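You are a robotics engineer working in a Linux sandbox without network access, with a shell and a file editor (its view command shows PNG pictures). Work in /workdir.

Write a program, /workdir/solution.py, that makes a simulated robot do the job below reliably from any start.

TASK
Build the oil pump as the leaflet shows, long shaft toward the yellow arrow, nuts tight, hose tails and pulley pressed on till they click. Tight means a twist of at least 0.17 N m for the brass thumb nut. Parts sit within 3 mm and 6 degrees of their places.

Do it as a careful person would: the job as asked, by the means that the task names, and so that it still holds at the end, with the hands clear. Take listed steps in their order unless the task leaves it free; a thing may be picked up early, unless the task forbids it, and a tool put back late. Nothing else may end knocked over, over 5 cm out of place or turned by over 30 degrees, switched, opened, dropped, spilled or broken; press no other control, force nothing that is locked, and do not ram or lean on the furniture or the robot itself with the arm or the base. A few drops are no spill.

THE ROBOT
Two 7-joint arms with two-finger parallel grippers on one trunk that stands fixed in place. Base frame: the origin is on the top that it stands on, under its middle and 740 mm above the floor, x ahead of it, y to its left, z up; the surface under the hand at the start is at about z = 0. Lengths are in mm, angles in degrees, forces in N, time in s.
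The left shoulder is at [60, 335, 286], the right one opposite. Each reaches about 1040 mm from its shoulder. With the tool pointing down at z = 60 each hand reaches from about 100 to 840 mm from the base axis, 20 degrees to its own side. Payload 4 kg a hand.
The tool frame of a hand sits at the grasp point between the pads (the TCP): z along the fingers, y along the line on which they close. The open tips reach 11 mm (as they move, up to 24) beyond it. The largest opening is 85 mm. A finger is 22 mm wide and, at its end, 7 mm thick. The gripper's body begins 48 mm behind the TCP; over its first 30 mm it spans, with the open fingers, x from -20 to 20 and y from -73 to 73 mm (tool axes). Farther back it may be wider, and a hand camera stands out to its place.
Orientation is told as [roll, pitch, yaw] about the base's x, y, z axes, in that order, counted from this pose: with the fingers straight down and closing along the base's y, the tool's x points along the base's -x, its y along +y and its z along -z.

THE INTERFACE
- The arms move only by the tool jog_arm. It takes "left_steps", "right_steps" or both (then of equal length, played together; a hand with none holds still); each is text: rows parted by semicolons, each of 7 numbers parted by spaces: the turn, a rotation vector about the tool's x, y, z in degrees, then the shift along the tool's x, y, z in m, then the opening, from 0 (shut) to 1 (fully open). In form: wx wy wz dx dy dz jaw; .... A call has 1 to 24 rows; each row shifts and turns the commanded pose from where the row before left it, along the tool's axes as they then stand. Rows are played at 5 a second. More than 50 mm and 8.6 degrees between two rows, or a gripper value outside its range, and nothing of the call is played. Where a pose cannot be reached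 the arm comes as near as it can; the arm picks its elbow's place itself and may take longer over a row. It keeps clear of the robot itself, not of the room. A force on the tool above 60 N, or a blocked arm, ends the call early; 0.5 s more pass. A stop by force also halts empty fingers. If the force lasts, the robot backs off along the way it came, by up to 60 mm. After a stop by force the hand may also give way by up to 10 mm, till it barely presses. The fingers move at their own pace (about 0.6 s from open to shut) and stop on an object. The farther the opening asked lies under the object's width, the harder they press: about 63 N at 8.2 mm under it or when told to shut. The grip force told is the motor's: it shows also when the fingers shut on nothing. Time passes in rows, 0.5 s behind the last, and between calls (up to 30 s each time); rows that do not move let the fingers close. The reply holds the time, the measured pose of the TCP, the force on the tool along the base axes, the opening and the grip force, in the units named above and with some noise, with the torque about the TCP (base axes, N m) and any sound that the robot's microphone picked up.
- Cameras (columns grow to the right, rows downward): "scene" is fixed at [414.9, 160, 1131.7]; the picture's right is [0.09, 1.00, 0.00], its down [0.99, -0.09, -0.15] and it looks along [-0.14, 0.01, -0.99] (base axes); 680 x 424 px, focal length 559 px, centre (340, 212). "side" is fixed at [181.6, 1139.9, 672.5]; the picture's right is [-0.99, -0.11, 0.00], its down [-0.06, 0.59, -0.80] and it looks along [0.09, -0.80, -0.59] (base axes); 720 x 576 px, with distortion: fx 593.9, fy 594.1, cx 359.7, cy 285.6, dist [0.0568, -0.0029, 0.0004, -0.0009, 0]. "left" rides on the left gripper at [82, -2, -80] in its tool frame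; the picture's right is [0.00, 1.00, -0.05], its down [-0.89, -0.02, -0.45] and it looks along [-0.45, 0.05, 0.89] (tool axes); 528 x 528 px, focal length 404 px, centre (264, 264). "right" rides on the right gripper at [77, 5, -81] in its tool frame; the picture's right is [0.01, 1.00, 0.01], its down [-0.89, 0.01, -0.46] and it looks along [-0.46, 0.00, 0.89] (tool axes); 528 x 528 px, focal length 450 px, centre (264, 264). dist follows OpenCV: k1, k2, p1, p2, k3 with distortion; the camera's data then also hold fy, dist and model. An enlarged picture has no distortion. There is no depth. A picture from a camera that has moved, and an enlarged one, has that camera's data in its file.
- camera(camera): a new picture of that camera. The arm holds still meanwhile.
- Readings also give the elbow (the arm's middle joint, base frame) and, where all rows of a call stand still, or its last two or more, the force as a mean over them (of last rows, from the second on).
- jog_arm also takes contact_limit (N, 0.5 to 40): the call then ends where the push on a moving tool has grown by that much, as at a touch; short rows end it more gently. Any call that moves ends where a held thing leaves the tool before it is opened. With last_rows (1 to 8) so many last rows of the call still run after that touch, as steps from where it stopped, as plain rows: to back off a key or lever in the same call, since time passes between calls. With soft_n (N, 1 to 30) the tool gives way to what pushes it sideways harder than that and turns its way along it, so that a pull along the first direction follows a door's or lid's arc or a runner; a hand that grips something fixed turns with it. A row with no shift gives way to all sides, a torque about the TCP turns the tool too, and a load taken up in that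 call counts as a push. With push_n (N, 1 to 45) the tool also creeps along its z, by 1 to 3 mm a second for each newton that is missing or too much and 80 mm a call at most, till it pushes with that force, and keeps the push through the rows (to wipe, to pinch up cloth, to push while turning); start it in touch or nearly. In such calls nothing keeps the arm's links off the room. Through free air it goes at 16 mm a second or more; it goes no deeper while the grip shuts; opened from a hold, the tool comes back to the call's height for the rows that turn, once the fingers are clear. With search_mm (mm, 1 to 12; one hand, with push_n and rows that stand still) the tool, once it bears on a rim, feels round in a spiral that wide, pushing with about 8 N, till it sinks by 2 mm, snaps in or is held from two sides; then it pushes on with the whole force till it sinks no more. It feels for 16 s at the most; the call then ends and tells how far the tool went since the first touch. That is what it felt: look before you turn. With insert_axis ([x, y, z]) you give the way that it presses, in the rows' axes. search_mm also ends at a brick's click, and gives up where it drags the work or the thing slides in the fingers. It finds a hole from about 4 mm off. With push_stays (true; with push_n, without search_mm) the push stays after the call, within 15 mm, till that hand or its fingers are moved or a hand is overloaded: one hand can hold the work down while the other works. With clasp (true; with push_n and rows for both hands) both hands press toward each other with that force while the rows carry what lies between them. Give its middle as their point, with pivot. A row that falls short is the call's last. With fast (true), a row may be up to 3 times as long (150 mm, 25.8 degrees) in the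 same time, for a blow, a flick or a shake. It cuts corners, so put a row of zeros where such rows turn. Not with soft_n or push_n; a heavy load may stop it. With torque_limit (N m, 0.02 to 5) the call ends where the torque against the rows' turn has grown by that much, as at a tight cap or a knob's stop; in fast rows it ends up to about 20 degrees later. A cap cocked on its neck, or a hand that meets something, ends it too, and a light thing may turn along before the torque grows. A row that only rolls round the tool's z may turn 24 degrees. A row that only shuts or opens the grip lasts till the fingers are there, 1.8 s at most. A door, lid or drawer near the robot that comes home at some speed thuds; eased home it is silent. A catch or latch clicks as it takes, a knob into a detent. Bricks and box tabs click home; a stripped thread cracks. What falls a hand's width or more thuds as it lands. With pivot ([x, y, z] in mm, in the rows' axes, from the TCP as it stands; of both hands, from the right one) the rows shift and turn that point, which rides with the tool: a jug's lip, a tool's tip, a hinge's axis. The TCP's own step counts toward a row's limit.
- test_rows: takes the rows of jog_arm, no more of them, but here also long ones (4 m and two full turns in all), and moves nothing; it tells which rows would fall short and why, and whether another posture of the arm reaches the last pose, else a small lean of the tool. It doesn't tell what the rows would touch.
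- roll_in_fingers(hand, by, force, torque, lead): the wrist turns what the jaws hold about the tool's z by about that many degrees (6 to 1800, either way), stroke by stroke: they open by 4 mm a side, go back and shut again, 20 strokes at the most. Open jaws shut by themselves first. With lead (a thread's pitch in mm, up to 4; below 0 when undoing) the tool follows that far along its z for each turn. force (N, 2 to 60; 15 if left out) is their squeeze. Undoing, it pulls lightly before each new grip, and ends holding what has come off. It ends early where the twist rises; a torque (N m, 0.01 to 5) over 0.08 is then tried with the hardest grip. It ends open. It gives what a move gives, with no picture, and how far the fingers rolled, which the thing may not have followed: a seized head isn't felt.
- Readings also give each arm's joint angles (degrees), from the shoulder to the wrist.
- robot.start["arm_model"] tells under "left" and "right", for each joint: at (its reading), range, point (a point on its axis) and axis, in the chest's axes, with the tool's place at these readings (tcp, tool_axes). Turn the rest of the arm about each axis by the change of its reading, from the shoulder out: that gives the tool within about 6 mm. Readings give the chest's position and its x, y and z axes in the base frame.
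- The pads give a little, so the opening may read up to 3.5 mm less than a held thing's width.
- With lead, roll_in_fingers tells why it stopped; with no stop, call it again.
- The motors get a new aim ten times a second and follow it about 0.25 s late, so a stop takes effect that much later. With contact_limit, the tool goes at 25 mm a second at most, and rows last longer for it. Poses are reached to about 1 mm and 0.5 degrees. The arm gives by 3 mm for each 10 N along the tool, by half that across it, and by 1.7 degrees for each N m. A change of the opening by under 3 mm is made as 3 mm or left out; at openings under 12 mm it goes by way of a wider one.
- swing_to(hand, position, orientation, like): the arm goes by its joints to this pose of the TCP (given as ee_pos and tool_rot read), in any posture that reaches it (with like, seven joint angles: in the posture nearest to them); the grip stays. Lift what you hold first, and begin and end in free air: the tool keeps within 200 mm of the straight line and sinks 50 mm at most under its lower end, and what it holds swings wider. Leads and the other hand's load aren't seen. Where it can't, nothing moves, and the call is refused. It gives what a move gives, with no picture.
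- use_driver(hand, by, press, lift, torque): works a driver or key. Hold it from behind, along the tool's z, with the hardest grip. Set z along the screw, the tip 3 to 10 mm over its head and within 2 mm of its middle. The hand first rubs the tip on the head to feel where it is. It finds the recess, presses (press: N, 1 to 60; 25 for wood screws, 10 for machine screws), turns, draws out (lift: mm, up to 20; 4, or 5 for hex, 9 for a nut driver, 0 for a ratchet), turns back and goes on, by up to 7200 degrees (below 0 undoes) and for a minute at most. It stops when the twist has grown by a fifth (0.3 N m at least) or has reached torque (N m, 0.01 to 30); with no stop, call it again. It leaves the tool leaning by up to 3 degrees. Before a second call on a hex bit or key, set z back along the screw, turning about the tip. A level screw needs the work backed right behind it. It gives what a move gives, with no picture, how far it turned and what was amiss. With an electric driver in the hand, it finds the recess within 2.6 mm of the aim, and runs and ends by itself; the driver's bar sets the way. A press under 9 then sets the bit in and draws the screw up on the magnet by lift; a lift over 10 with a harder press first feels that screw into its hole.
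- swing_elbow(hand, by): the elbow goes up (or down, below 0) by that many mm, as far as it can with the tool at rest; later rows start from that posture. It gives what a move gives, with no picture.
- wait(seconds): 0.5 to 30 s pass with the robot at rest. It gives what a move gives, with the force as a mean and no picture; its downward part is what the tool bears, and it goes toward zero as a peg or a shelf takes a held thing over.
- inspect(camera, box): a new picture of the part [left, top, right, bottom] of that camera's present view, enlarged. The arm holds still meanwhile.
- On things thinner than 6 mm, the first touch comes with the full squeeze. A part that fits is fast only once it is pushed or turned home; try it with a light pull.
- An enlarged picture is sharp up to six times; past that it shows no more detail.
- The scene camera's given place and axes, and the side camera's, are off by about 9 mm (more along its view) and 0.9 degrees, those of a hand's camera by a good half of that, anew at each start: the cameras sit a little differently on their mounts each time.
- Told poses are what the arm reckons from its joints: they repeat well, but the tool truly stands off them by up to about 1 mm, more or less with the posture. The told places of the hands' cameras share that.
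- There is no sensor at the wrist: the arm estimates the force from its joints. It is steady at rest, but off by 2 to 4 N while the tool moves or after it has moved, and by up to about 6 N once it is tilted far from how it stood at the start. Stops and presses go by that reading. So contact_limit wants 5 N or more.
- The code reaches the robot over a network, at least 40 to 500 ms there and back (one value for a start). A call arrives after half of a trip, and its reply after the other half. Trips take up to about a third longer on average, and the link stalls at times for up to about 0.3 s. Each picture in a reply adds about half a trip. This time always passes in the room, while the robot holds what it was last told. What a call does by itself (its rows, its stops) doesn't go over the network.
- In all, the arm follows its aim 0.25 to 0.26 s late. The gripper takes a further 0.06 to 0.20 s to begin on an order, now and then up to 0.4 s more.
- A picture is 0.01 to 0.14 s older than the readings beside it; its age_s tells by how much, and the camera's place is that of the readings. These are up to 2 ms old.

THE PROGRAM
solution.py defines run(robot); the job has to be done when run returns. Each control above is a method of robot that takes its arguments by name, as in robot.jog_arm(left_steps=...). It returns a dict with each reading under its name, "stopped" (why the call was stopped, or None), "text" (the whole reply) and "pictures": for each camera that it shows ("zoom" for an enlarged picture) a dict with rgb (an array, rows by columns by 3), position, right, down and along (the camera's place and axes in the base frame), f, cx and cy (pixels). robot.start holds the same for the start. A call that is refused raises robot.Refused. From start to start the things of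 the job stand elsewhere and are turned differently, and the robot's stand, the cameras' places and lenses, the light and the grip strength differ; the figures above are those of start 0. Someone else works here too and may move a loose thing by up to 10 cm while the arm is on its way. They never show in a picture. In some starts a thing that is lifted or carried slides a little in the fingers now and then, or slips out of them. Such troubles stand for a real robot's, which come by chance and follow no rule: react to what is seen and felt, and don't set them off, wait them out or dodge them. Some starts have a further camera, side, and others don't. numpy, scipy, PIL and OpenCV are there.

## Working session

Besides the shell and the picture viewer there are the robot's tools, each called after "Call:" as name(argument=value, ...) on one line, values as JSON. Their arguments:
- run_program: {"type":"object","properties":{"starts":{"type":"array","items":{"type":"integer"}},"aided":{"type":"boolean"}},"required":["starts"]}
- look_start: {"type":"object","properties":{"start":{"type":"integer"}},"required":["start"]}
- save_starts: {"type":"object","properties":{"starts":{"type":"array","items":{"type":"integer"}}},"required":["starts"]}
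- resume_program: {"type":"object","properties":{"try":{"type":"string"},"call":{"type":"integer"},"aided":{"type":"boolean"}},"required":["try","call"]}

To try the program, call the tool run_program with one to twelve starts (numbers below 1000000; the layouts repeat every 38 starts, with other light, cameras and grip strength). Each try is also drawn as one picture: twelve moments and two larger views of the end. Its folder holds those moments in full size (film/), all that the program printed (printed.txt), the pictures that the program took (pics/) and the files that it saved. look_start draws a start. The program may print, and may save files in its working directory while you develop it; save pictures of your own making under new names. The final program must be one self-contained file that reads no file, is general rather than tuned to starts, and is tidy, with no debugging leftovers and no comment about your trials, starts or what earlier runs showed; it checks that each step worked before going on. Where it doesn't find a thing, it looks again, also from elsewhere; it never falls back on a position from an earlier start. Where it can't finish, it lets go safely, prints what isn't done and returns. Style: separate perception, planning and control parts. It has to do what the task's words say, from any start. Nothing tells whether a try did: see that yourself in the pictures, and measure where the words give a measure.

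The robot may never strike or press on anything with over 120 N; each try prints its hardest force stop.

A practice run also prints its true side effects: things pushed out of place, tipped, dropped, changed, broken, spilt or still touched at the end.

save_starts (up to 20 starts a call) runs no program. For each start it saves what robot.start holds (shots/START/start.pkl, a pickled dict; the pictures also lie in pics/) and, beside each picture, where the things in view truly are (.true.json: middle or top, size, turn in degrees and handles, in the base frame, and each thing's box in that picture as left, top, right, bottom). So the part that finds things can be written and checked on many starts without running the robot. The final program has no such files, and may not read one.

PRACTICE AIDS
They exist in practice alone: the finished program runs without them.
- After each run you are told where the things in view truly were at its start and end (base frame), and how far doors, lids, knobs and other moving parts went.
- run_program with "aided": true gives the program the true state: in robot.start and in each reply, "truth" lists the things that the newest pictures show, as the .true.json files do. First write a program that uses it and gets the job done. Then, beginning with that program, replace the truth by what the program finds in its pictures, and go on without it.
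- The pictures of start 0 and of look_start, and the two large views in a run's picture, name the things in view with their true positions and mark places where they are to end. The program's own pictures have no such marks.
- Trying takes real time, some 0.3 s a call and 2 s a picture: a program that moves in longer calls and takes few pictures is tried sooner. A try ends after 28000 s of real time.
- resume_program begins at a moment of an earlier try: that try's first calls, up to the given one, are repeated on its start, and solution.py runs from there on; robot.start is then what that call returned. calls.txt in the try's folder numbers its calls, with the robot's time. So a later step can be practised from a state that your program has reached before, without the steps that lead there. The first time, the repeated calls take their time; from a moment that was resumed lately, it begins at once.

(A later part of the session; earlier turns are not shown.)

```bash
cd /workdir && cat src/22_bench.py src/25_fit.py src/28_measure.py
```

```text
def disc(radius):
    return cv2.getStructuringElement(cv2.MORPH_ELLIPSE, (2 * max(1, round(radius)) + 1,) * 2)


def morph(mask, operation, radius):
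    return cv2.morphologyEx(mask.astype(np.uint8), operation, disc(radius)).astype(bool)


def tint(logs):
    """Red and blue against green, from the logarithms of a colour."""
    return logs[..., ::2] - logs[..., 1:2]


def bare_bench(view, likely):
    """The mask of the smooth, evenly coloured bench top; `likely` are points that mostly lie on it."""
    logs = np.log(cv2.GaussianBlur(view.rgb.astype(np.float32), (0, 0), 1.3) + 10)
    slope = np.sqrt(sum(cv2.Sobel(logs, cv2.CV_32F, *order, scale=1 / 8) ** 2 for order in ((1, 0), (0, 1))).sum(-1))
    pixels = view.project(likely)
    u, v = np.rint(pixels[view.shows(pixels)]).astype(int).T
    if len(u) < 60:
        return np.zeros_like(view.usable)
    usual = np.median(logs[v, u], axis=0)
    off_colour = np.linalg.norm(tint(logs) - np.median(tint(logs[v, u]), axis=0), axis=-1)
    even = (slope < np.clip(3.5 * np.percentile(slope[v, u], 40), 0.025, 0.045)) & (off_colour < 0.24)
    labels, count = ndimage.label(morph(even & view.usable, cv2.MORPH_OPEN, 2))
    numbers = np.arange(count + 1)
    area = np.bincount(labels.ravel()) / view.pixels_per_mm(likely[view.shows(pixels)].mean(0)) ** 2
    brightness = ndimage.mean(logs[..., 1], labels, numbers) - usual[1]
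    alike = ((ndimage.mean(off_colour, labels, numbers) < 0.1) & (area > 2500)
             & (abs(brightness) < np.where(area > 4e4, 0.7, 0.35)))
    keep = alike | (np.bincount(labels[v, u], minlength=count + 1) > 0.25 * len(u))
    keep[0] = False
    return keep[labels]


class Relief:
    """How high whatever stands on the bench can be at most: every line of sight to bare bench is free."""
    CELL = 10.0
    TOP = 500.0           # this high means a wall, or unknown
    TALLEST = 300.0       # of things that stand on the bench

    def __init__(self, centre):
        self.grid = Grid(self.CELL)
        self.height = np.full(self.grid.shape, self.TOP)
        self.near_pump = abs(np.linalg.norm(self.grid.xy - centre[:2], axis=-1) - 180) < 60
        self.bench = self.near_pump
        self._room = None

    @property
    def bare(self):
        return self.height == 0

    def likely_bench(self, z):
        return self.grid.points(z)[self.bare if self.bare.sum() > 500 else self.near_pump]

    def carve(self, view, free, z, doubt):
        """Lowers the relief to the lines of sight through the free pixels, less a rim of `doubt` mm."""
        density = view.f / np.linalg.norm(view.at_height(view.centre, z) - view.eye)
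        free = morph(morph(free, cv2.MORPH_CLOSE, 15 * density), cv2.MORPH_ERODE, doubt * density)
        for height in np.arange(0, min(self.TOP, view.eye[2] - z - 20), self.CELL):
            cells = np.nonzero(self.height > height)
            pixels = view.project(np.column_stack([self.grid.xy[cells], np.full(len(cells[0]), z + height)]))
            seen = view.shows(pixels)
            u, v = np.rint(pixels[seen]).astype(int).T
            seen[seen] = free[v, u]
            self.height[cells[0][seen], cells[1][seen]] = height
        if self.bare.any():
            hull = cv2.convexHull(np.argwhere(self.bare)[:, ::-1].astype(np.int32))
            self.bench = cv2.fillConvexPoly(np.zeros(self.grid.shape, np.uint8), hull, 1).astype(bool)
            self.height[self.bench] = np.minimum(self.height[self.bench], self.TALLEST)
        self._room = None

    def lower(self, centres, radii, heights):
        for centre, radius, height in zip(centres, radii, heights):
            under = np.linalg.norm(self.grid.xy - centre[:2], axis=-1) < radius
            self.height[under] = np.minimum(self.height[under], max(height, 0))
        self._room = None

    def room(self, points):
        """The distance from each point to the relief; negative inside it."""
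        if self._room is None:
            solid = self.height[..., None] > np.arange(0, self.TOP, self.CELL) + self.CELL / 2
            outside, inside = (ndimage.distance_transform_edt(mask) for mask in (~solid, solid))
            self._room = (outside - np.minimum(inside, 6)) * self.CELL
        layers = np.clip(np.rint(points[..., 2] / self.CELL), 0, self._room.shape[2] - 1).astype(int)
        return self._room[(*self.grid.index(points), layers)]


def visible_edges(body, view, others=()):
    """The body's edge samples, in its own frame, that this view should show."""
    rows = body.shape.outline(body.local(view.eye))
    points = body.world(rows[:, :3])
    across = np.linalg.norm(np.cross(rows[:, 3:] @ body.pose[:3, :3].T, unit(points - view.eye)), axis=1)
    seen = view.shows(view.project(points), 2) & (across > 0.3)
    sight = unit(body.middle - view.eye)
    for other in others:
        offset = other.middle - view.eye
        if seen.any() and np.linalg.norm(np.cross(offset, sight)) < other.reach + body.reach:
            seen[seen] = ~other.hides(points[seen], view.eye)
    return rows[seen]


def edge_pixels(body, view, rows):
    """Pixels and unit normals of edge samples."""
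    pixels = view.project(body.world(rows[:, :3]))
    along = unit(view.project(body.world(rows[:, :3] + 0.2 * rows[:, 3:])) - pixels)
    return pixels, along[:, ::-1] * (1, -1)


def edges_across(view, pixels, normals, reach):
    """Offsets and strengths of the four clearest picture edges on each normal, within `reach` pixels."""
    step = 1.0 if reach < 16 else 2.0
    count = int(reach / step) + 2
    offsets = np.arange(-count, count + 1) * step
    lines = pixels[:, None] + offsets[:, None] * normals[:, None]
    sideways = 1.5 * step * normals[:, None, ::-1] * (1, -1)
    image = view.smooth(0.8 * step)
    left, middle, right = (sample(image, lines + k * sideways) for k in (-1, 0, 1))
    profile = (left + middle + right) / 3
    slope = np.linalg.norm(profile[:, 2:] - profile[:, :-2], axis=-1) / 2
    before, here, after = slope[:, :-2], slope[:, 1:-1], slope[:, 2:]
    askew = np.linalg.norm(right - left, axis=-1)[:, 2:-2] / 3
    strength = np.where((here >= before) & (here > after), np.maximum(here - 1.2 * askew, 0), 0)
    place = offsets[2:-2] + step * 0.5 * (after - before) / np.maximum(2 * here - before - after, 1e-6)
    order = np.argsort(-strength, axis=1)[:, :4]
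    strength = np.take_along_axis(strength, order, 1)
    return np.where(strength > 0, np.take_along_axis(place, order, 1), 1e3), strength


def clarity(strength):
    """How much an edge of this strength counts, from 0 to 1."""
    return strength ** 2 / (strength ** 2 + 3.5 ** 2)


def edge_support(body, view, others=(), tolerance=0.3):
    """The share of the body's expected edges that the picture has, and how many were expected."""
    rows = visible_edges(body, view, others)
    if len(rows) < 6:
        return 0.0, len(rows)
    slack = max(1.0, tolerance * view.pixels_per_mm(body.middle))
    offsets, strength = edges_across(view, *edge_pixels(body, view, rows), 2 * slack)
    return float((clarity(strength) * np.exp(-0.5 * (offsets / slack) ** 4)).max(1).mean()), len(rows)


def fit_edges(arrange, spread, reaches, others=(), begin=None):
    """Finds the parameters at which model edges lie on picture edges.

    `arrange(parameters)` gives (body, view) pairs, `spread` is each parameter's expected
    size, and `reaches` are the search distances in mm of the successive rounds.
    """
    spread = np.asarray(spread, float)
    values = np.zeros(len(spread)) if begin is None else np.array(begin, float)
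    for reach in reaches:
        matches = []
        for body, view in arrange(values):
            rows = visible_edges(body, view, others)
            if len(rows) < 6:
                matches.append(None)
                continue
            pixels, normals = edge_pixels(body, view, rows)
            density = view.pixels_per_mm(body.middle)
            span = max(2.0, reach * density)
            offsets, strength = edges_across(view, pixels, normals, span)
            merit = clarity(strength) * np.sqrt(strength / (strength[:, :1] + 1e-6))
            matches.append((rows[:, :3], pixels, normals / span, offsets / span, merit))
        found = [m for m in matches if m]
        if not found:
            break

        def travel(trial):
            return np.concatenate([((view.project(body.world(m[0])) - m[1]) * m[2]).sum(1)
                                   for (body, view), m in zip(arrange(trial), matches) if m])

        jacobian = np.column_stack([travel(values + step) / 0.01 for step in np.diag(0.01 * spread)])
        offsets, merit = (np.vstack([m[k] for m in found]) for k in (3, 4))
        change = np.zeros(len(spread))
        for width in (0.7, 0.55, 0.45, 0.35, 0.3, 0.25):
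            weights = merit / (1 + ((offsets - (jacobian @ change)[:, None]) / width) ** 2) ** 2
            pick = weights.argmax(1)[:, None]
            weight = np.take_along_axis(weights, pick, 1)[:, 0] / (2 * width) ** 2
            target = np.take_along_axis(offsets, pick, 1)[:, 0]
            change = np.linalg.solve(jacobian.T * weight @ jacobian + np.eye(len(spread)),
                                     jacobian.T @ (weight * target) - values / spread)
        values = values + change * spread
    return values


class EdgeField:
    """Edge strength by direction in a window of a view, for sliding outlines over it."""
    DIRECTIONS = 8

    def __init__(self, view, point, radius, density):
        self.view = view
        native = view.pixels_per_mm(point)
        self.zoom = min(1.5, density / native)
        self.density = native * self.zoom
        half = int(radius * self.density) + 4
        self.origin = view.project(point) - half / self.zoom
        window = np.stack(np.meshgrid(*[np.arange(2 * half + 1)] * 2), -1) / self.zoom + self.origin
        image = sample(view.smooth(max(0.6, round(0.6 / self.zoom, 1))), window)
        gx, gy = (cv2.Sobel(image, cv2.CV_32F, *order, scale=1 / 8) for order in ((1, 0), (0, 1)))
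        xx, yy, xy = (gx * gx).sum(-1), (gy * gy).sum(-1), (gx * gy).sum(-1)
        strength = np.sqrt(np.hypot(xx - yy, 2 * xy))
        crisp = clarity(1.3 * np.maximum(strength - 0.8 * cv2.GaussianBlur(strength, (0, 0), 2.0), 0))
        crisp *= view.shows(window)
        doubled = np.arctan2(2 * xy, xx - yy)
        layers = []
        for k in range(self.DIRECTIONS):
            aligned = crisp * np.maximum(np.cos(doubled - 2 * np.pi * k / self.DIRECTIONS), 0) ** 2
            layers.append(cv2.GaussianBlur(aligned.astype(np.float32), (0, 0), 0.6))
        self.layers = np.array(layers)

    def slide(self, body, distance, others=(), most=140):
        """The body moved, at its height, to where its outline suits the picture best."""
        rows = visible_edges(body, self.view, others)
        if len(rows) < 10:
            return Body(body.kind, body.pose, body.scale, 0.0, body.shape)
        pixels, normals = edge_pixels(body, self.view, rows[::1 + len(rows) // most])
        cells = np.rint((pixels - self.origin) * self.zoom).astype(int)
        bins = np.rint(np.arctan2(normals[:, 1], normals[:, 0]) / np.pi * self.DIRECTIONS).astype(int)
        span, size = int(distance * self.density) + 1, self.layers.shape[1]
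        total = np.zeros((2 * span + 1, 2 * span + 1), np.float32)
        for (u, v), k in zip(cells.tolist(), (bins % self.DIRECTIONS).tolist()):
            if span <= u < size - span and span <= v < size - span:
                total += self.layers[k, v - span:v + span + 1, u - span:u + span + 1]
        shift = (np.array(cv2.minMaxLoc(total)[3]) - span) / self.zoom
        anchor = body.world(rows[:, :3].mean(0))
        moved = self.view.at_height(self.view.project(anchor) + shift, anchor[2])
        return Body(body.kind, shifted(body.pose, moved - anchor), body.scale, total.max() / len(cells), body.shape)


def refit(body, views, spread, reaches, others=(), about=None):
    """The body at the pose that suits the views; `spread` is its freedom in the frame `about`."""
    about = pose(body.middle) if about is None else about
    relative = inverse(about) @ body.pose

    def arrange(change):
        moved = body.at(about @ nudge(change) @ relative)
        return [(moved, view) for view in views]

    found = arrange(fit_edges(arrange, spread, reaches, others))[0][0]
    shares, counts = np.array([edge_support(found, view, others) for view in views]).T
    found.score = float(shares @ counts / max(counts.sum(), 12))
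    return found


def best(bodies):
    return max(bodies, key=lambda body: body.score)


def locate_base(view, rough, scales):
    """The pump's base in one view, from a pose that may be off by 30 mm and 12 degrees."""
    edges = EdgeField(view, rough.middle, 170, 0.6)
    guess = best(edges.slide(Body("base", rough.pose @ pose(rotation=turn(Z * yaw)), scale, shape=rough.shape), 30)
                 for yaw in range(-12, 13, 2) for scale in scales)
    return refit(guess, [view], (3, 3, 10, 1, 1, 2), (3, 2, 1.2, 0.8))


def locate_pads(view, pads):
    """The pads where they seem to be if the camera sat as told."""
    edges = EdgeField(view, pads.middle, 50, 2.5)
    sight = unit(pads.middle - view.eye)
    guesses = [edges.slide(pads.at(shifted(pads.pose, sight * depth)), 14) for depth in range(-20, 21, 4)]
    return refit(best(guesses), [view], (4, 4, 4, 0.5, 0.5, 0.5), (1.5, 1, 0.6, 0.3))


def calibrate(views, rough, pads_view, pads, height_doubt):
    """The base, and how the hand's camera really sits, from views round the base and one of the pads."""
    sightings = [locate_base(view, rough, (0.9, 0.925, 0.95, 0.975, 1.0, 1.03)) for view in views]
    sightings.append(locate_pads(pads_view, pads))
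    spread = np.r_[30, 30, height_doubt, 10, 0.04, 5, 5, 5, 0.5, 0.5, 0.5, np.full(3 * len(views), 0.15)]

    def arrange(values):
        base = Body("base", rough.pose @ pose(values[:3], turn(Z * values[3])), rough.scale + values[4])
        correction = nudge(values[5:11])
        pairs = [(base, view.seen_from(shifted(view.told @ correction, wobble)))
                 for view, wobble in zip(views, values[11:].reshape(-1, 3))]
        return pairs + [(pads, pads_view.seen_from(pads_view.told @ correction))]

    def misses(values):
        pixels = [view.project(body.world(seen.shape.edges[::20, :3]))
                  - raw.project(seen.world(seen.shape.edges[::20, :3]))
                  for (body, view), raw, seen in zip(arrange(values), views + [pads_view], sightings) if seen.score > 0.4]
        return np.concatenate([miss.ravel() for miss in pixels] + [values / spread])

    begin = least_squares(misses, 0 * spread, x_scale=spread, loss="soft_l1", max_nfev=60).x
    values = fit_edges(arrange, spread, (1, 0.7, 0.4, 0.3), begin=begin)
    base = arrange(values)[0][0]
    base.score = min(edge_support(*pair)[0] for pair in arrange(values))
    return base, nudge(values[5:11])


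def resting(body, height):
    """The body raised or lowered until it touches a level support."""
    return body.at(shifted(body.pose, Z * (height - body.skin[:, 2].min())))


def overturned(body, axis):
    """The body turned by half a turn about one of its own axes, through its middle."""
    middle = pose(body.shape.middle * body.scale)
    return body.at(body.pose @ middle @ pose(rotation=turn(axis * 180)) @ inverse(middle))


def is_upright(body):
    return abs(body.axis[2]) > 0.999


def measure_loose(body, views, others, doubt=0.0):
    """A resting thing measured anew; it may be `doubt` mm from where it was thought to be."""
    if doubt:
        edges = EdgeField(views[-1], body.middle, body.reach + doubt + 4, 60 / (body.reach + 15))
        body = edges.slide(body, doubt, others)
    reaches = (4, 2.5, 1.5, 0.8, 0.4) if body.reach > 60 else (2, 1.2, 0.7, 0.4)
    if is_upright(body):
        return refit(body, views, (2, 2, 0.1, 0.02, 0.02, 4), reaches, others)
    about = pose(body.middle, turn_onto(Z, body.axis) @ turn(Z * heading(body.axis)))
    found = refit(body, views, (0.3, 2, 2, 4, 1, 5), reaches, others, about)
    slip = views[-1].at_height(views[-1].project(found.middle), body.middle[2]) - found.middle
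    return found.at(shifted(found.pose, slip))


def recognise(body, view, others):
    """What a close view shows in the place of a body seen from afar: that, or what is easily taken for it."""
    floor = body.skin[:, 2].min()
    guesses = [body]
    if body.kind in GEARS and is_upright(body):
        guesses = [resting(Body(kind, body.pose, body.scale), floor) for kind in GEARS]
    elif body.kind == "cover":
        guesses.append(overturned(body, Z))
    elif body.kind == "nut" and is_upright(body):
        guesses.append(overturned(body, X))
    elif body.kind == "hose tail":
        guesses.append(resting(body.at(body.pose @ pose(rotation=turn(Z * 30))), floor))
    found = max((measure_loose(guess, [view], others, doubt) for guess in guesses for doubt in (0, 9)),
                key=lambda seen: seen.score + 0.04 * (seen.kind == body.kind))
    if found.score < 0.6 and (not is_upright(body) or PARTS[body.kind].period >= 180):
        found = best([found] + [measure_loose(body.at(spun(body.pose, body.middle, angle)), [view], others, 14)
                                for angle in range(-20, 21, 4)])
    propped = refit(found, [view], (3, 3, 3, 6, 6, 6), (2, 1.5, 1, 0.7, 0.4), others)
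    distance, angle = np.linalg.norm(propped.middle - found.middle), angle_between(propped.axis, found.axis)
    if propped.score > found.score + 0.08 and (distance > 3 or angle > 4):
        return propped
    found.score = max(found.score, propped.score)
    return found


def measure_held(body, view, others, tool, may_have_slid):
    """A part in the fingers measured anew: it can slide and turn between the pads."""
    pads = tool @ pose(17 * Z)

    def fitted(guess):
        return refit(guess, [view], (2, 1, 2, 0.5, 3, 3), (2.5, 1.5, 0.8, 0.4, 0.25), others, pads)

    def merit(guess):
        return guess.score - 0.05 - 0.012 * np.linalg.norm(guess.middle - body.middle)

    if not may_have_slid:
        return fitted(body)
    sight = pose(body.middle, turn_onto(tool[:3, 2], body.middle - view.eye) @ tool[:3, :3])
    kept = refit(body, [view], (1, 1, 0.03, 0.5, 0.1, 0.5), (1.2, 0.7, 0.4, 0.25), others, sight)
    slid = fitted(body)
    for enough, steps in ((0.75, 3), (0.5, 12)):
        if max(kept.score, slid.score - 0.05) < enough:
            pitches = np.arange(-steps, steps + 1) * 240 / (body.reach + 10)
            moved = [body.at(pads @ nudge((x, 0, z, 0, pitch, 0)) @ inverse(pads) @ body.pose)
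                     for x, z, pitch in itertools.product(range(-9, 10, 3), range(-4, 13, 2), pitches)]
            likeliest = sorted(moved, key=lambda guess: -edge_support(guess, view, others, 1.0)[0])[:5 + steps]
            slid = max(slid, *map(fitted, likeliest), key=merit)
    return slid if merit(slid) > kept.score or np.linalg.norm((kept.middle - body.middle) @ tool[:3, ::2]) > 1 else kept


def measure_seated(seat, view, others):
    """The part that is seen on its seat or on its way into it."""
    part = PARTS[seat.kind]
    spins = (0, 20, 40) if seat.kind == "hose tail" else (0,)
    options = []
    for rise, spin in itertools.product(np.arange(0, min(part.mouth - part.home, 25), 3.0), spins):
        guess = seat.at(seat.pose @ pose(rise * Z, turn(Z * spin)))
        options.append(refit(guess, [view], (0.15, 0.15, 2, 0.5, 0.5, 4), (2, 1.2, 0.7, 0.4), others, guess.pose))
    found = best(options)
    return found if found.score > best(options[:len(spins)]).score + 0.05 else best(options[:len(spins)])


def is_bronze(view, points):
    """Whether the view shows metal rather than green paint at most of these points."""
    red, green, _ = sample(view.rgb, view.project(points)[None])[0].astype(float).T
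    return np.mean(red > green) > 0.6


def measure_pump(pump, view, others):
    """The pump measured anew: at its known height from above, at its known distance from the side."""
    sight = unit(pump.world((0, 0, COVER_TOP)) - view.eye)
    about = pose(pump.pose[:3, 3], turn_onto(Z, Z if sight[2] < -0.6 else sight * (1, 1, 0)))
    return refit(pump, [view], (1, 1, 0.1, 0.01, 0.01, 0.03), (2, 1.5, 0.9, 0.5, 0.3), others, about)
```

```bash
cd /workdir && cat src/60_arm.py src/70_cell.py
```

```text
# ======================================================================================
# Control
# ======================================================================================

class Setback(Exception):
    """A step did not work out and has to be tried anew."""


class Dropped(Setback):
    """The part has left the fingers."""

    def __init__(self, body):
        super().__init__(f"the {PARTS[body.kind].name} slipped out of the fingers")
        self.body = body


@dataclass
class Load:
    """A part in the fingers."""
    body: Body                # in the tool's frame, as the camera sees it
    bias: np.ndarray          # from there to where it truly is
    width: float

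    @property
    def pose(self):
        return self.body.pose @ self.bias


class Arm:
    """One arm with its gripper and camera."""

    def __init__(self, robot, hand):
        self.robot, self.hand = robot, hand
        self.kinematics = Kinematics(robot.start, hand)
        self.jaw, self.load, self.clicks = WIDEST, None, 0
        self._read(robot.start)
        self.aim = self.pose      # the commanded pose, from which the tool hangs as on a spring
        self.correction = np.eye(4)
        self.lens = View(robot.start["pictures"][hand])
        self.mount = inverse(self.pose) @ self.lens.told
        self.lens.usable = ~self.lens.cover([self.fingers()], 4)
        self.pump_pose = None     # where this arm reckons the pump to be
        self.shunned = []         # tool poses that did not work

    def _read(self, reply):
        rotation = Rotation.from_euler("xyz", reply[f"{self.hand}_tool_rot"], degrees=True).as_matrix()
        self.pose = pose(reply[f"{self.hand}_ee_pos"], rotation @ TOOL_DOWN)
        self.joints = np.array(reply[f"{self.hand}_joint angles"], float)
        self.force = np.array(reply[f"{self.hand}_force"], float)
        self.moment = np.array(reply[f"{self.hand}_moment"], float)
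        self.opening = float(reply[f"{self.hand}_opening"])
        self.stopped = reply["stopped"]
        self.clicks += any(sound in reply["text"].partition("heard:")[2] for sound in ("snap", "click"))

    def call(self, control, path=(), **arguments):
        """Gives an order that moves the aim along a path, and notices if the part in the fingers gets lost."""
        self._read(getattr(self.robot, control)(**arguments))
        if self.stopped:
            self.aim = nearest_on(path, self.pose) if "line" in self.stopped else self.pose
        elif path:
            self.aim = path[-1]
        if self.load and self.opening < self.load.width - 2.5:
            load, self.load = self.load, None
            self.grip(0)
            if self.opening < 3:
                raise Dropped(load.body.at(self.pose @ load.pose))
            self.load = Load(load.body, load.bias, self.opening)

    def play(self, poses, **options):
        """Aims at one tool pose after the other, one to a row.  Tells whether all rows were played."""
        for k in range(0, len(poses), 24):
            path, rows = [self.aim] + poses[k:k + 24], []
            for a, b in itertools.pairwise(path):
                step = inverse(a) @ b
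                numbers = (*turn_vector(step[:3, :3]), *step[:3, 3] / 1000, self.jaw / WIDEST)
                rows.append(" ".join(f"{number:.6f}" for number in numbers))
            self.call("jog_arm", path, **{f"{self.hand}_steps": "; ".join(rows)}, **options)
            if self.stopped or max(gap(self.pose, self.aim)) > 15:
                return False
        return True

    def reckon(self):
        """In free air the tool is at its aim but for a little play; this keeps the two from drifting apart."""
        self.aim = blend(self.aim, self.pose, 0.4 if max(gap(self.aim, self.pose)) < 1.5 else 1.0)

    def move(self, goal, step=ROW_MM):
        self.play(straight(self.aim, goal, step) + [goal])
        self.reckon()

    def approach(self, goal, step, force):
        """Moves toward a pose until a touch of this force.  Tells whether it got there."""
        return self.play(straight(self.aim, goal, step), contact_limit=force) and gap(self.pose, goal)[0] < 2.5

    def rest(self):
        self.call("wait", seconds=0.5)

    def swing(self, goal):
        """Goes to a pose joint by joint, which also sets the elbow upright.  Tells whether it could."""
        angles = Rotation.from_matrix(goal[:3, :3] @ TOOL_DOWN).as_euler("xyz", degrees=True)
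        try:
            self.call("swing_to", [self.aim, goal], hand=self.hand, position=goal[:3, 3].round(2).tolist(),
                      orientation=angles.round(2).tolist(), like=self.kinematics.posture(goal).round(1).tolist())
        except self.robot.Refused:
            return False
        return not self.stopped

    def travel(self, route):
        """Follows a route: by rows, or by swings if rows would tip the elbow over.  Tells whether it arrived."""
        goal, height = route.goal, route.height
        path = transit(self.kinematics, self.joints, self.aim, goal, height, route.tuck)
        if not self.kinematics.keeps_elbow_up(self.joints, path):
            height += 40
            if self.pose[2, 3] < height - 5:
                self.move(raised(self.pose, height))
            for waypoint in swing_stages(self.kinematics, self.joints, path, height):
                if not self.swing(waypoint):
                    break
            path = transit(self.kinematics, self.joints, self.aim, goal, height,
                           route.tuck * (gap(self.pose, raised(goal, height))[0] > 100))
        arrived = self.play(path + [goal])
        self.reckon()
        if arrived and max(gap(self.aim, goal)) > 2:
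            self.move(goal, 12)
        return gap(self.pose, goal)[0] < 5

    def grip(self, opening):
        self.jaw = float(np.clip(opening, 0, WIDEST))
        self.play([self.aim])

    def rise(self, distance):
        self.move(shifted(self.pose, distance * Z), 20)

    def relax(self):
        """Takes all force off the tool."""
        if max(gap(self.aim, self.pose)) > 1:
            self.play(straight(self.aim, self.pose, 8))

    def wiggle(self, centre, radius, swing):
        """Bears down lightly while the tool circles, and swings to and fro about a point."""
        start = shifted(self.aim, Z * (self.pose[2, 3] - self.aim[2, 3]))
        tools = [shifted(spun(start, centre, swing * np.sin(2 * phase)), radius * np.sin(phase) * level(344 * phase))
                 for phase in np.linspace(0, np.pi, 24)]
        self.play([bearing_down(self.kinematics, tool, 3) for tool in tools])
        self.relax()

    def press(self, force, done):
        """Presses straight down ever harder, up to this force, until `done()`; then eases off."""
        self.relax()
        start, idle, trim = self.pose, self.force, np.zeros(3)
        for _ in range(20):
            push, moved = self.force - idle, (self.pose - start)[:3, 3]
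            if done() or push[2] > force or np.linalg.norm(self.force) > 52:
                break
            trim += (0.4 * (push - np.clip(push, -1, 1)) - 0.5 * moved) * (1, 1, 0)
            lead = self.pose[2, 3] - self.aim[2, 3] + min(4.0, 1.2 + (force - push[2]) / 3)
            self.play([bearing_down(self.kinematics, shifted(start, trim + moved * Z), lead)] * 2)
        self.relax()

    def roll(self, angle, step=ROW_DEGREES, **options):
        """Turns the tool about its own axis.  Tells whether it got all the way."""
        angles = np.linspace(0, angle, 1 + int(np.ceil(abs(angle) / step)))[1:]
        return self.play([self.aim @ pose(rotation=turn(Z * part)) for part in angles], **options)

    def fingers(self):
        return gripper(self.pose, self.opening, whole=False)

    def held(self):
        return self.load.body.at(self.pose @ self.load.pose)

    def let_go(self):
        """Opens the fingers, and lifts them clear of the part."""
        top = self.held().skin[:, 2].max()
        self.relax()
        self.load = None
        self.grip(self.opening + 8)
        self.rise(max(45, top + 15 - self.fingers().skin[:, 2].min()))

    def look(self, point=None, radius=None):
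        """A new view from the hand: the whole picture, or enlarged round a point."""
        if point is None:
            return View(self.robot.camera(camera=self.hand)["pictures"][self.hand], self.correction)
        lens = self.lens.seen_from(self.pose @ self.mount @ self.correction)
        size = min(lens.usable.shape)
        half = int(np.clip(radius * lens.pixels_per_mm(point), size / 12, size / 2))
        u, v = np.clip(lens.project(point), half, size - half).astype(int).tolist()
        return self._enlarged([u - half, v - half, u + half, v + half])

    def close_up(self, point, radius):
        """An enlarged view round a point, with the fingers marked as of no use."""
        view = self.look(point, radius)
        view.usable &= ~view.cover([self.fingers()])
        return view

    def look_sharply(self):
        """The whole picture at twice the detail."""
        size = min(self.lens.usable.shape)
        side = size * 6 // 11
        corners = itertools.product((0, size - side), repeat=2)
        tiles = [self._enlarged([u, v, u + side, v + side]) for u, v in corners]
        return stitched(self.look(), tiles)

    def _enlarged(self, box):
        return View(self.robot.inspect(camera=self.hand, box=box)["pictures"]["zoom"], self.correction)

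    def spheres(self):
        return self.kinematics.spheres(self.joints)

    def distrust(self, tool):
        """The cost of a pose near which things have gone wrong."""
        return 40 * sum(d < 20 and a < 35 for d, a in (gap(tool, shunned) for shunned in self.shunned))

    def reluctance(self, tool):
        """The cost of bringing this hand to a pose from where it is."""
        return self.distrust(tool) + abs(self.kinematics.posture(tool) - self.joints).max() / 40


class Workcell:
    """Both arms and what they know of the bench: moving about, and looking for things."""

    def __init__(self, robot):
        self.robot = robot
        self.arms = {hand: Arm(robot, hand) for hand in HANDS}
        self.scene = None
        self.last_used = None

    @property
    def ready_arms(self):
        return [arm for arm in self.arms.values() if arm.pump_pose is not None]

    def other(self, arm):
        return next(other for other in self.arms.values() if other is not arm)

    def go(self, arm, goal, above_bench=150.0):
        """Brings a hand to a pose in free air, after the other arm has made way."""
        scene, idle = self.scene, self.other(arm)
        route = plan_route(scene, arm, goal, scene.bench + above_bench)
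        if idle is self.last_used or arm_gap(swept_spheres(idle.kinematics, [idle.joints]), route.spheres) < 50:
            retreat = plan_parking(scene, idle, route.spheres)
            if arm_gap(retreat.spheres, swept_spheres(arm.kinematics, [arm.joints])) < 25:
                arm.travel(plan_parking(scene, arm, retreat.spheres))
                route = plan_route(scene, arm, goal, scene.bench + above_bench)
            idle.travel(retreat)
        self.last_used = arm
        if arm.pump_pose is not None:
            scene.anchor(arm.pump_pose)
        if not arm.travel(route):
            arm.shunned.append(goal)
            raise Setback(f"the {arm.hand} hand did not get where it was sent")

    def without_robot(self, view, arm=None, margin=8):
        """The view with the arms, and the fingers of the hand that took it, marked as of no use."""
        for each in self.arms.values():
            centres, radii = each.spheres()
            view.hide_spheres(centres[:UPPER_ARM + 3] if each is arm else centres, radii + margin)
        if arm:
            view.usable &= ~view.cover([arm.fingers()], margin / 2)
        return view

    def get_ready(self):
        """Finds the pump's base and lets each hand measure it."""
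        pictures = self.robot.start["pictures"]
        for attempt in range(3):
            if not self.ready_arms:
                if attempt:
                    pictures = {name: self.robot.camera(camera=name)["pictures"][name] for name in pictures}
                self.find_pump(pictures)
            for arm in sorted(self.arms.values(), key=lambda arm: gap(arm.pose, self.scene.pump.pose)[0]):
                if arm not in self.ready_arms:
                    with contextlib.suppress(Setback):
                        self.calibrate(arm, 105 - 25 * attempt)
        if not self.ready_arms:
            raise Setback("the pump's base could not be measured")

    def find_pump(self, pictures):
        views = {name: self.without_robot(View(picture), self.arms.get(name), 12) for name, picture in pictures.items()}
        evidence = [View(picture) for picture in pictures.values()]
        score, x, y, yaw = spot_pump(evidence)
        for arm, swing in itertools.product(self.arms.values(), (1, -2)):
            if score > 0.14:
                break
            rotation = turn(X * (-25 if arm.hand == "left" else 25) * swing) @ arm.pose[:3, :3]
            arm.move(pose(arm.pose[:3, 3], rotation))
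            evidence.append(arm.look())
            score, x, y, yaw = spot_pump(evidence)
        if score == 0:
            raise Setback("the pump's base was not found")
        shoulders = [arm.kinematics.shoulder for arm in self.arms.values()]
        self.scene = scene = Scene(Body("base", pose((x, y, 28), turn(Z * yaw)), 0.96), shoulders)
        for name in sorted(views, key=lambda name: name != "scene"):
            free = bare_bench(views[name], scene.relief.likely_bench(scene.bench))
            scene.relief.carve(views[name], free, scene.bench, 8 if name in HANDS else 20)
        scene.relief.lower([scene.pump.middle, 0 * X] + shoulders, (150, 130, 130, 130), (0, 0, 0, 0))
        for arm in self.arms.values():
            centres, radii = arm.spheres()
            scene.relief.lower(centres, radii + 20, centres[:, 2] - radii - 20)

    def calibrate(self, arm, spin):
        """Measures the base, by sight and touch, together with the seat of this hand's camera."""
        scene = self.scene
        left, middle, right = calibration_poses(scene, arm.kinematics, spin)
        arm.jaw, views, pad_views = 30.0, [], []
        for tool in sorted([left, right], key=arm.reluctance) + [middle]:
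            self.go(arm, tool, 160)
            arm.grip(arm.jaw)
            views.append(self.without_robot(arm.look(scene.pump.middle, 90), arm))
            pads = Body("pads", arm.pose, shape=pads_shape(arm.opening))
            pad_views.append((arm.look(pads.middle, 32), pads))
        results = [(*calibrate(views, scene.pump, *pair, 15), pair) for pair in pad_views]
        base, correction, pair = max(results, key=lambda result: result[0].score)
        if base.score < 0.5:
            raise Setback("the pump's base was not recognised")
        scene.pump, arm.correction, arm.jaw = base, correction, 8.0
        _, tool = plan_touch(scene, arm, base.world([(0, 24, 0), (0, -24, 0)]), arm.jaw)
        if tool is not None:
            self.go(arm, shifted(tool, 60 * Z), 100)
            arm.move(shifted(tool, 7 * Z), 20)
            if not arm.approach(shifted(tool, -8 * Z), 1.5, 6):
                arm.press(6, lambda: arm.pose[2, 3] < tool[2, 3] - 8)
                felt = base.at(shifted(base.pose, Z * (arm.pose[2, 3] - tool[2, 3])))
                result = calibrate(views, felt, *pair, 0.01)
                if result[0].score > base.score - 0.15:
                    scene.pump, arm.correction = result
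            arm.rise(60)
        arm.pump_pose = scene.pump.pose

    def watch(self, arm):
        """Takes a sharp view from where the hand is, and brings the scene up to date with it."""
        scene = self.scene
        arm.rest()
        view = self.without_robot(arm.look_sharply(), arm, 4)
        bare = bare_bench(view, scene.relief.likely_bench(scene.bench))
        if bare.any():
            Finder(view, bare, scene).update()
        known = view.cover([scene.pump] + scene.loose, 12) & view.usable
        scene.relief.carve(view, bare | known, scene.bench, 2)
        return view

    def search(self, centre, spread, kinds, most_views):
        """Looks over the bench, first near a centre, until all parts of these kinds are known."""
        scene, grid = self.scene, self.scene.relief.grid
        points = grid.points(scene.bench)
        away = np.linalg.norm((points - centre)[..., :2], axis=-1)
        interest = np.exp(-away / spread) + 0.01 * np.exp(-away / 500)
        for count in range(most_views):
            if all(map(scene.knows_all, kinds)):
                break
            low = morph(scene.relief.height < 100, cv2.MORPH_DILATE, 3)
            weights = interest * np.where(low, 1.0, 0.1) * morph(scene.relief.bench, cv2.MORPH_DILATE, 8)
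            target = points[np.unravel_index(ndimage.gaussian_filter(weights, 10).argmax(), grid.shape)]
            options, distance = [], min(490, 280 + spread + 60 * count)
            for arm in self.ready_arms:
                merit, tool = plan_vantage(scene, arm, target, distance, points[::3, ::3].reshape(-1, 3),
                                           weights[::3, ::3].ravel())
                options.append((merit + 8 * (arm is self.last_used), arm, tool))
            _, arm, tool = max(options, key=rating)
            interest[np.linalg.norm(points - target, axis=-1) < 130] *= 0.4
            if tool is not None:
                arm.jaw = WIDEST
                arm.shunned.append(tool)
                with contextlib.suppress(Setback):
                    self.go(arm, tool, 250)
                view = self.watch(arm)
                view.usable = morph(view.usable, cv2.MORPH_ERODE, 25)
                interest[view.shows(view.project(points), 60) & (unit(view.eye - points)[..., 2] > 0.65)] *= 0.08
```

```bash
cd /workdir && cat src/80_job.py
```

```text
# ======================================================================================
# The job
# ======================================================================================

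ATTEMPTS = 10             # for each part
PRESS_FORCE = 43.0
NUT_TORQUES = ((6, 9), (0.42, 0.2))       # turns, and the twist then asked: weak pads may slip before the higher one


class Handling(Workcell):
    """Taking loose parts, and putting them down."""

    def __init__(self, robot):
        super().__init__(robot)
        self.last_seen = {}   # kind: where one went missing

    def miss(self, body, fallen=False):
        """Notes that a part is no longer where it was."""
        self.scene.loose = [other for other in self.scene.loose if np.linalg.norm(other.middle - body.middle) > 6]
        self.last_seen[body.kind] = body.middle
        if fallen:
            self.scene.upset.add(body.kind)

    def choose(self, kind, place):
        """(part, grasp) for the next part of a kind: straight to its place if that goes well, else to the bench."""
        scene = self.scene
        if kind in self.last_seen:
            self.search(self.last_seen.pop(kind), 90, [kind], 4)
        if not any(body.kind == kind and scene.doubted(body) < 2 for body in scene.loose):
            self.search(scene.pump.middle, 500, [kind], 12)
        planners = [GraspPlanner(scene, self.ready_arms, body, place) for body in scene.loose if body.kind == kind]
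        options = []
        for direct, planner in itertools.product((True, False), planners):
            body = planner.moving
            in_the_way = body.skin[:, 2].min() > scene.pump.pose[2, 3] - 15
            extra = 70 * scene.doubted(body) - 200 * in_the_way + 70 * (not direct)
            if all(cost > extra + 50 * (not direct) for cost, _, _ in options):
                grasp = planner.grasp(body, planner.seat_goals if direct else planner.bench_goals)
                options.append((grasp.cost + extra, body, grasp))
        cost, body, grasp = min(options, key=rating, default=(np.inf, None, None))
        if np.isinf(cost):
            for planner in planners:
                self.miss(planner.moving)
            raise Setback(f"no {PARTS[kind].name} was {'within reach' if planners else 'found'}")
        return body, grasp

    def take(self, body, grasp):
        """Looks at a part from close by, grips it and lifts it."""
        scene, arm = self.scene, grasp.arm
        arm.jaw, bench = grasp.opening, scene.bench
        arm.shunned.append(grasp.tool)
        self.go(arm, hovering(grasp.tool))
        expected = grasp.body.at(shifted(grasp.body.pose, (scene.bench - bench) * Z))
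        others = scene.bodies(body)
        view = arm.close_up(expected.middle, expected.reach + (25 if body.kind in GEARS else 14))
        seen = recognise(expected, view, others)
        if seen.score < (0.25 if scene.doubted(body) or body.kind == "dowel" else 0.42):
            scene.doubts.append(body.middle)
            self.miss(body)
            raise Setback(f"the {PARTS[body.kind].name} was not where it had been")
        scene.loose[scene.loose.index(body)] = seen
        if seen.kind != body.kind or gap(seen.pose, expected.pose)[1] > 45:
            arm.shunned.pop()
            seen.lead = 0.3
            raise Setback(f"the {PARTS[body.kind].name} had been mistaken")
        tool = carried_over(grasp.tool, grasp.body, seen)
        arm.approach(tool @ pose(-55 * Z), 20, 12)
        arm.approach(tool, 5, 9)
        if gap(arm.pose, tool)[0] < 3:
            arm.grip(0)
        if not 0.52 * grasp.width < arm.opening < grasp.width + 3:
            arm.grip(grasp.opening)
            arm.move(hovering(tool), 20)
            scene.doubts.append(seen.middle)
            self.miss(seen, fallen=True)
            raise Setback(f"the {PARTS[body.kind].name} was not gripped")
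        arm.shunned.pop()
        scene.loose.remove(seen)
        view = arm.close_up(seen.middle, seen.reach + 4)
        held, bias = measure_held(seen, view, others, arm.pose, False), pose()
        if is_upright(seen):
            standing = measure_loose(seen, [view], others)
            held = measure_held(standing, view, others, arm.pose, False)
            if max(gap(held.pose, standing.pose)) < 3:
                bias = inverse(held.pose) @ standing.pose
        arm.load = Load(held.at(inverse(arm.pose) @ held.pose), bias, arm.opening)
        arm.move(shifted(arm.pose, 25 * Z), 6)

    def check_load(self, arm):
        """Measures how the part now sits in the fingers.  Tells whether that could be seen."""
        body = arm.load.body.at(arm.pose @ arm.load.body.pose)
        seen = measure_held(body, arm.close_up(body.middle, body.reach + 8), [self.scene.pump], arm.pose, True)
        if seen.score > 0.3:
            arm.load.body = seen.at(inverse(arm.pose) @ seen.pose)
        return seen.score > 0.3

    def destination(self, arm, place, on_bench=False):
        """Where the part in the hand is best put, on its seat or on the bench; None if it cannot be."""
        held = arm.held()
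        planner = GraspPlanner(self.scene, self.ready_arms, held, place)
        goals = planner.bench_goals if on_bench else planner.seat_goals
        return planner.destination(arm, held, arm.pose, arm.opening, goals)[1]

    def put_down(self, arm, place):
        """Sets the part on the bench where it can best be taken again."""
        goal = self.destination(arm, place, on_bench=True)
        if goal is None:
            raise Setback(f"there was no room to put the {PARTS[arm.load.body.kind].name} down")
        arm.shunned.append(goal.pose @ inverse(arm.load.pose))
        self.go(arm, shifted(goal.pose, 25 * Z) @ inverse(arm.load.pose))
        arm.shunned.pop()
        self.check_load(arm)
        tool = goal.pose @ inverse(arm.load.pose)
        arm.approach(shifted(tool, 12 * Z), 5, 9)
        arm.approach(shifted(tool, -2.5 * Z), 2, 6)
        self.scene.loose.append(goal)
        arm.let_go()

    def fetch(self, kind, place):
        """(arm, goal) once a part of this kind is in a hand in such a way that it can go to its place."""
        for _ in range(4):
            for arm in self.ready_arms:
                if arm.load:
                    self.put_down(arm, place)
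            body, grasp = self.choose(kind, place)
            self.take(body, grasp)
            goal = self.destination(grasp.arm, place) if grasp.direct else None
            if goal:
                return grasp.arm, goal
        raise Setback(f"no hand could bring the {PARTS[kind].name} to its place")


class Assembly(Handling):
    """Fitting the parts to the pump, one after the other."""

    def build(self):
        self.get_ready()
        self.search(self.scene.pump.middle, 500, list(PARTS), 9)
        for kind, part in PARTS.items():
            for place in part.places:
                self.fit(kind, place)

    def fit(self, kind, place):
        """Fetches a part, puts it in, and makes sure by sight and touch that it is home."""
        scene, yaw, trouble = self.scene, None, None
        for _ in range(ATTEMPTS):
            try:
                felt_home = False
                if yaw is None:
                    arm, goal = self.fetch(kind, place)
                    yaw, felt_home = self.insert(arm, place, goal)
                seen = self.examine(arm, kind, place, yaw)
                rise = np.inf if seen is None else scene.pump.local(seen.pose[:3, 3])[2] - PARTS[kind].home
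                if not (felt_home and rise < 2):
                    rise = self.drive_home(arm, kind, place, yaw, seen, felt_home)
                if abs(rise) < 2:
                    scene.build_in(kind, place, seen or scene.seat(kind, place, yaw=yaw))
                    return
                stuck, yaw = scene.seat(kind, place, PARTS[kind].home + max(rise, 0), yaw), None
                if rise > 0 and seen:
                    scene.loose.append(stuck)
                else:
                    self.miss(stuck, fallen=True)
                raise Setback(f"the {PARTS[kind].name} did not go home")
            except Setback as setback:
                trouble = setback
                print(f"Trying again: {setback}.")
                if isinstance(setback, Dropped):
                    self.miss(setback.body, fallen=True)
                    if np.linalg.norm(scene.pump.local(setback.body.pose[:3, 3])[:2] - place) < 8:
                        arm, yaw = self.last_used, scene.yaw_of(setback.body)
        raise trouble

    def insert(self, arm, place, goal):
        """Puts the part in the hand into its place and lets go.  Gives its turn, and whether it was felt to go home."""
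        scene, kind, part = self.scene, goal.kind, PARTS[goal.kind]
        for attempt in range(3):
            yaw = scene.yaw_of(goal)
            if kind == "short gear":
                driving = heading(scene.fitted["long gear", SHAFTS[0]][:, 0])
                yaw += wrap(TOOTH_PITCH / 2 - driving - yaw, TOOTH_PITCH)

            def tool_at(height):
                return scene.seat(kind, place, height, yaw).pose @ inverse(arm.load.pose)

            self.go(arm, tool_at(part.mouth + 22), 100)
            if not self.check_load(arm):
                arm.shunned.append(tool_at(part.release))
            elif max(gap(tool_at(part.mouth + 22), arm.pose)) < 4 or self.still_fits(arm, place, yaw):
                arm.move(tool_at(part.mouth + 8), 8)
                around = scene.pump.world((*place, min(part.mouth, COVER_TOP)))
                view = arm.close_up(around, 50 if goal.reach < 60 else 100)
                scene.anchor(measure_pump(scene.pump, view, [arm.held()]).pose)
                arm.approach(tool_at(part.mouth + 3), 5, 10)
                clicks = arm.clicks
                if self.lower_in(arm, part, tool_at, attempt):
                    if part.fit == "thread":
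                        return yaw, self.run_down(arm, place)
                    arm.let_go()
                    return yaw, part.fit == "loose" or part.fit == "snap" and arm.clicks > clicks
                arm.shunned.append(tool_at(part.release))
                arm.move(raised(arm.pose, tool_at(part.mouth + 22)[2, 3]), 8)
            goal = self.destination(arm, place)
            if goal is None:
                break
        raise Setback(f"the {part.name} did not go in")

    def still_fits(self, arm, place, yaw):
        """Whether a part that has slid in the fingers can still be seated with this turn."""
        held = arm.held()
        planner = GraspPlanner(self.scene, self.ready_arms, held, place)
        tool = self.scene.seat(held.kind, place, planner.part.release, yaw).pose @ inverse(arm.load.pose)
        return bool(planner.seat_goals(held, arm.pose)) and np.isfinite(planner.release_cost(arm, tool, arm.opening))

    def lower_in(self, arm, part, tool_at, attempt):
        """Lowers the part into what guides it, feeling for the way.  Tells whether it is in far enough to let go."""
        clicks = arm.clicks

        def height():
            return self.scene.pump.local(arm.held().pose[:3, 3])[2]

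        def pressed():
            return arm.clicks > clicks or height() < part.release + (0.3 if part.fit == "tight" else -3)

        low_enough = {"loose": part.home + 1.5, "thread": part.mouth - 2.5}.get(part.fit, part.mouth - 3)
        arm.approach(tool_at(part.release - 1.5), 3, 8)
        for radius in (2.5, 4, 5.5):
            if height() < low_enough or part.fit != "loose" and radius > 2.5 and height() < part.mouth - 0.7:
                break
            arm.wiggle(arm.held().middle, radius, {TOOTH_PITCH: 20, 180: 2, 360: 2}.get(part.period, 0))
            arm.approach(shifted(arm.pose, Z * (part.release - 1.5 - height())), 3, 8)
        if part.fit in ("tight", "snap"):
            arm.press(PRESS_FORCE if height() < part.mouth + 0.5 + attempt else 15, pressed)
        return height() < low_enough + 0.5 + attempt

    def run_down(self, arm, place):
        """Starts the nut in the fingers on its stud, screws it down and leaves it.  Tells whether it came tight."""
        centre, start = arm.held().middle, arm.pose
        forward = plan_stroke(self.scene, arm, start)[1]
        arm.play([bearing_down(arm.kinematics, spun(start, centre, -angle), 2)
                  for angle in np.arange(0, min(forward, 190) + 1, 8)])
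        arm.relax()
        arm.load = None
        return self.tighten(arm, place)

    def tighten(self, arm, place):
        """Turns the nut between the fingers, stroke by stroke, until the twist rises three times running."""
        pump, width, tight = self.scene.pump, 25 * self.scene.pump.scale, False
        arm.grip(width + 8)
        arm.move(pose(pump.world((*place, COVER_TOP + 12)) + fingertip(width) * Z,
                      turn_onto(arm.aim[:3, 2], -Z) @ arm.aim[:3, :3]), 5)
        back, forward = plan_stroke(self.scene, arm, arm.aim)
        stroke = np.clip(forward - back - 20, 40, 200)
        arm.roll(max(back, (back + forward - stroke) / 2 - 10))
        for turns in np.arange(0, 11, stroke / 360):
            torque, begin = float(np.interp(turns, *NUT_TORQUES)), arm.aim
            arm.grip(0)
            if not arm.roll(stroke, torque_limit=torque):
                tight = not any(arm.roll(12, 2, torque_limit=min(torque, 0.28)) for _ in range(2))
            arm.grip(width + 8)
            if tight:
                break
            arm.roll(20 - (heading((inverse(begin) @ arm.aim)[:, 0]) + 20) % 360)
            if max(gap(arm.aim, begin)) > 0.5:
                arm.move(begin)
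        arm.rise(45)
        return tight

    def examine(self, arm, kind, place, yaw):
        """The part as it is seen at its place, or None.  A second look is taken from another side."""
        scene = self.scene
        for look in range(2):
            seat = scene.seat(kind, place, yaw=yaw)
            if look or arm is not self.last_used or gap(arm.pose, seat.pose)[0] > 200:
                arm.jaw = 40.0
                self.go(arm, max(calibration_poses(scene, arm.kinematics, 70), key=lambda tool: gap(tool, arm.pose)[1]))
            view = arm.close_up(seat.middle, max(seat.reach + 15, 50))
            scene.anchor(measure_pump(scene.pump, view, [seat]).pose)
            seat = scene.seat(kind, place, yaw=yaw)
            seen = measure_seated(seat, view, [scene.pump.at(shifted(scene.pump.pose, -Z))])
            if seen.score > 0.33 and (kind != "bush" or is_bronze(view, seen.world(circle(8.2, 13.9)))):
                return seen
        return None

    def drive_home(self, arm, kind, place, yaw, seen, felt_home):
        """Presses or screws a part home.  Gives how far above home it is then felt; below it if it is not there."""
        scene, part = self.scene, PARTS[kind]
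        if kind == "bush" and seen is None:
            return -np.inf
        force = PRESS_FORCE if part.fit in ("tight", "snap") else 22
        rise = max(self.press_on(scene.seat(kind, place, yaw=yaw), crown, force) for crown in part.crowns)
        if part.fit == "thread" and rise > -2 and (rise > 2 or not felt_home):
            self.tighten_anew(scene.seat(kind, place, part.home + rise), place)
            rise = self.press_on(scene.seat(kind, place), part.crowns[0], force)
        return rise

    def press_on(self, seat, crown, force):
        """Presses on a point of a part's top with shut fingers.  Gives how far above home that point then is."""
        scene, part, pump = self.scene, PARTS[seat.kind], self.scene.pump
        _, tool, arm = min(((*plan_touch(scene, arm, [seat.world(crown)], 0), arm) for arm in self.ready_arms),
                           key=lambda option: option[0] - 12 * (option[2] is self.last_used))
        if tool is None:
            raise Setback(f"no hand could press on the {part.name}")
        arm.jaw = 0.0
        self.go(arm, shifted(tool, (part.mouth - part.home + 20) * Z), 100)
        tool = scene.pump.pose @ inverse(pump.pose) @ tool
        arm.grip(0)
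        clicks = arm.clicks

        def rise():
            return (arm.pose[2, 3] - tool[2, 3]) / pump.scale

        arm.approach(shifted(tool, -3 * Z), 3, 8)
        if rise() > -2.5:
            arm.press(force, lambda: arm.clicks > clicks or rise() < (-3 if part.fit == "snap" else 0.3))
        felt = rise()
        arm.rise(50)
        return felt

    def tighten_anew(self, nut, place):
        """Backs a nut off a little, so that its thread can catch, and screws it down again."""
        scene = self.scene
        planner = GraspPlanner(scene, self.ready_arms, nut, place)
        grasp, pump = planner.grasp(nut, planner.seat_goals), scene.pump
        if np.isinf(grasp.cost):
            raise Setback("no hand could reach the nut")
        arm = grasp.arm
        goal = planner.destination(arm, nut, grasp.tool, grasp.width, planner.seat_goals)[1]
        tool = pose(nut.pose[:3, 3], goal.pose[:3, :3]) @ inverse(nut.pose) @ grasp.tool
        arm.jaw = grasp.width + 8
        self.go(arm, shifted(tool, 50 * Z), 100)
        if not arm.approach(scene.pump.pose @ inverse(pump.pose) @ tool, 5, 9):
            arm.rise(50)
            raise Setback("the fingers did not get round the nut")
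        back, forward = plan_stroke(scene, arm, arm.aim)
        arm.roll(forward)
        arm.grip(0)
        arm.roll(back - forward)
        if not self.tighten(arm, place):
            raise Setback("the nut did not come tight")

    def unfinished(self):
        fitted = self.scene.fitted if self.scene else {}
        return [part.name for kind, part in PARTS.items() for place in part.places if (kind, place) not in fitted]

    def clear_hands(self):
        """Puts down what is still held, and takes the hands away from the work."""
        for arm in self.ready_arms:
            for _ in range(3):
                if arm.load:
                    with contextlib.suppress(Setback):
                        self.put_down(arm, PARTS[arm.load.body.kind].places[0])
            if arm.load:
                with contextlib.suppress(Setback):
                    arm.approach(resting(arm.held(), self.scene.bench).pose @ inverse(arm.load.pose), 5, 7)
                    arm.let_go()
        if self.last_used:
            idle = self.other(self.last_used)
            self.last_used.travel(plan_parking(self.scene, self.last_used, swept_spheres(idle.kinematics, [idle.joints])))


def run(robot):
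    job = Assembly(robot)
    try:
        job.build()
        print("The oil pump is built.")
    except (Setback, robot.Refused) as trouble:
        print(f"Stopped: {trouble}. Not fitted: {', '.join(job.unfinished())}.")
    job.clear_hands()
```

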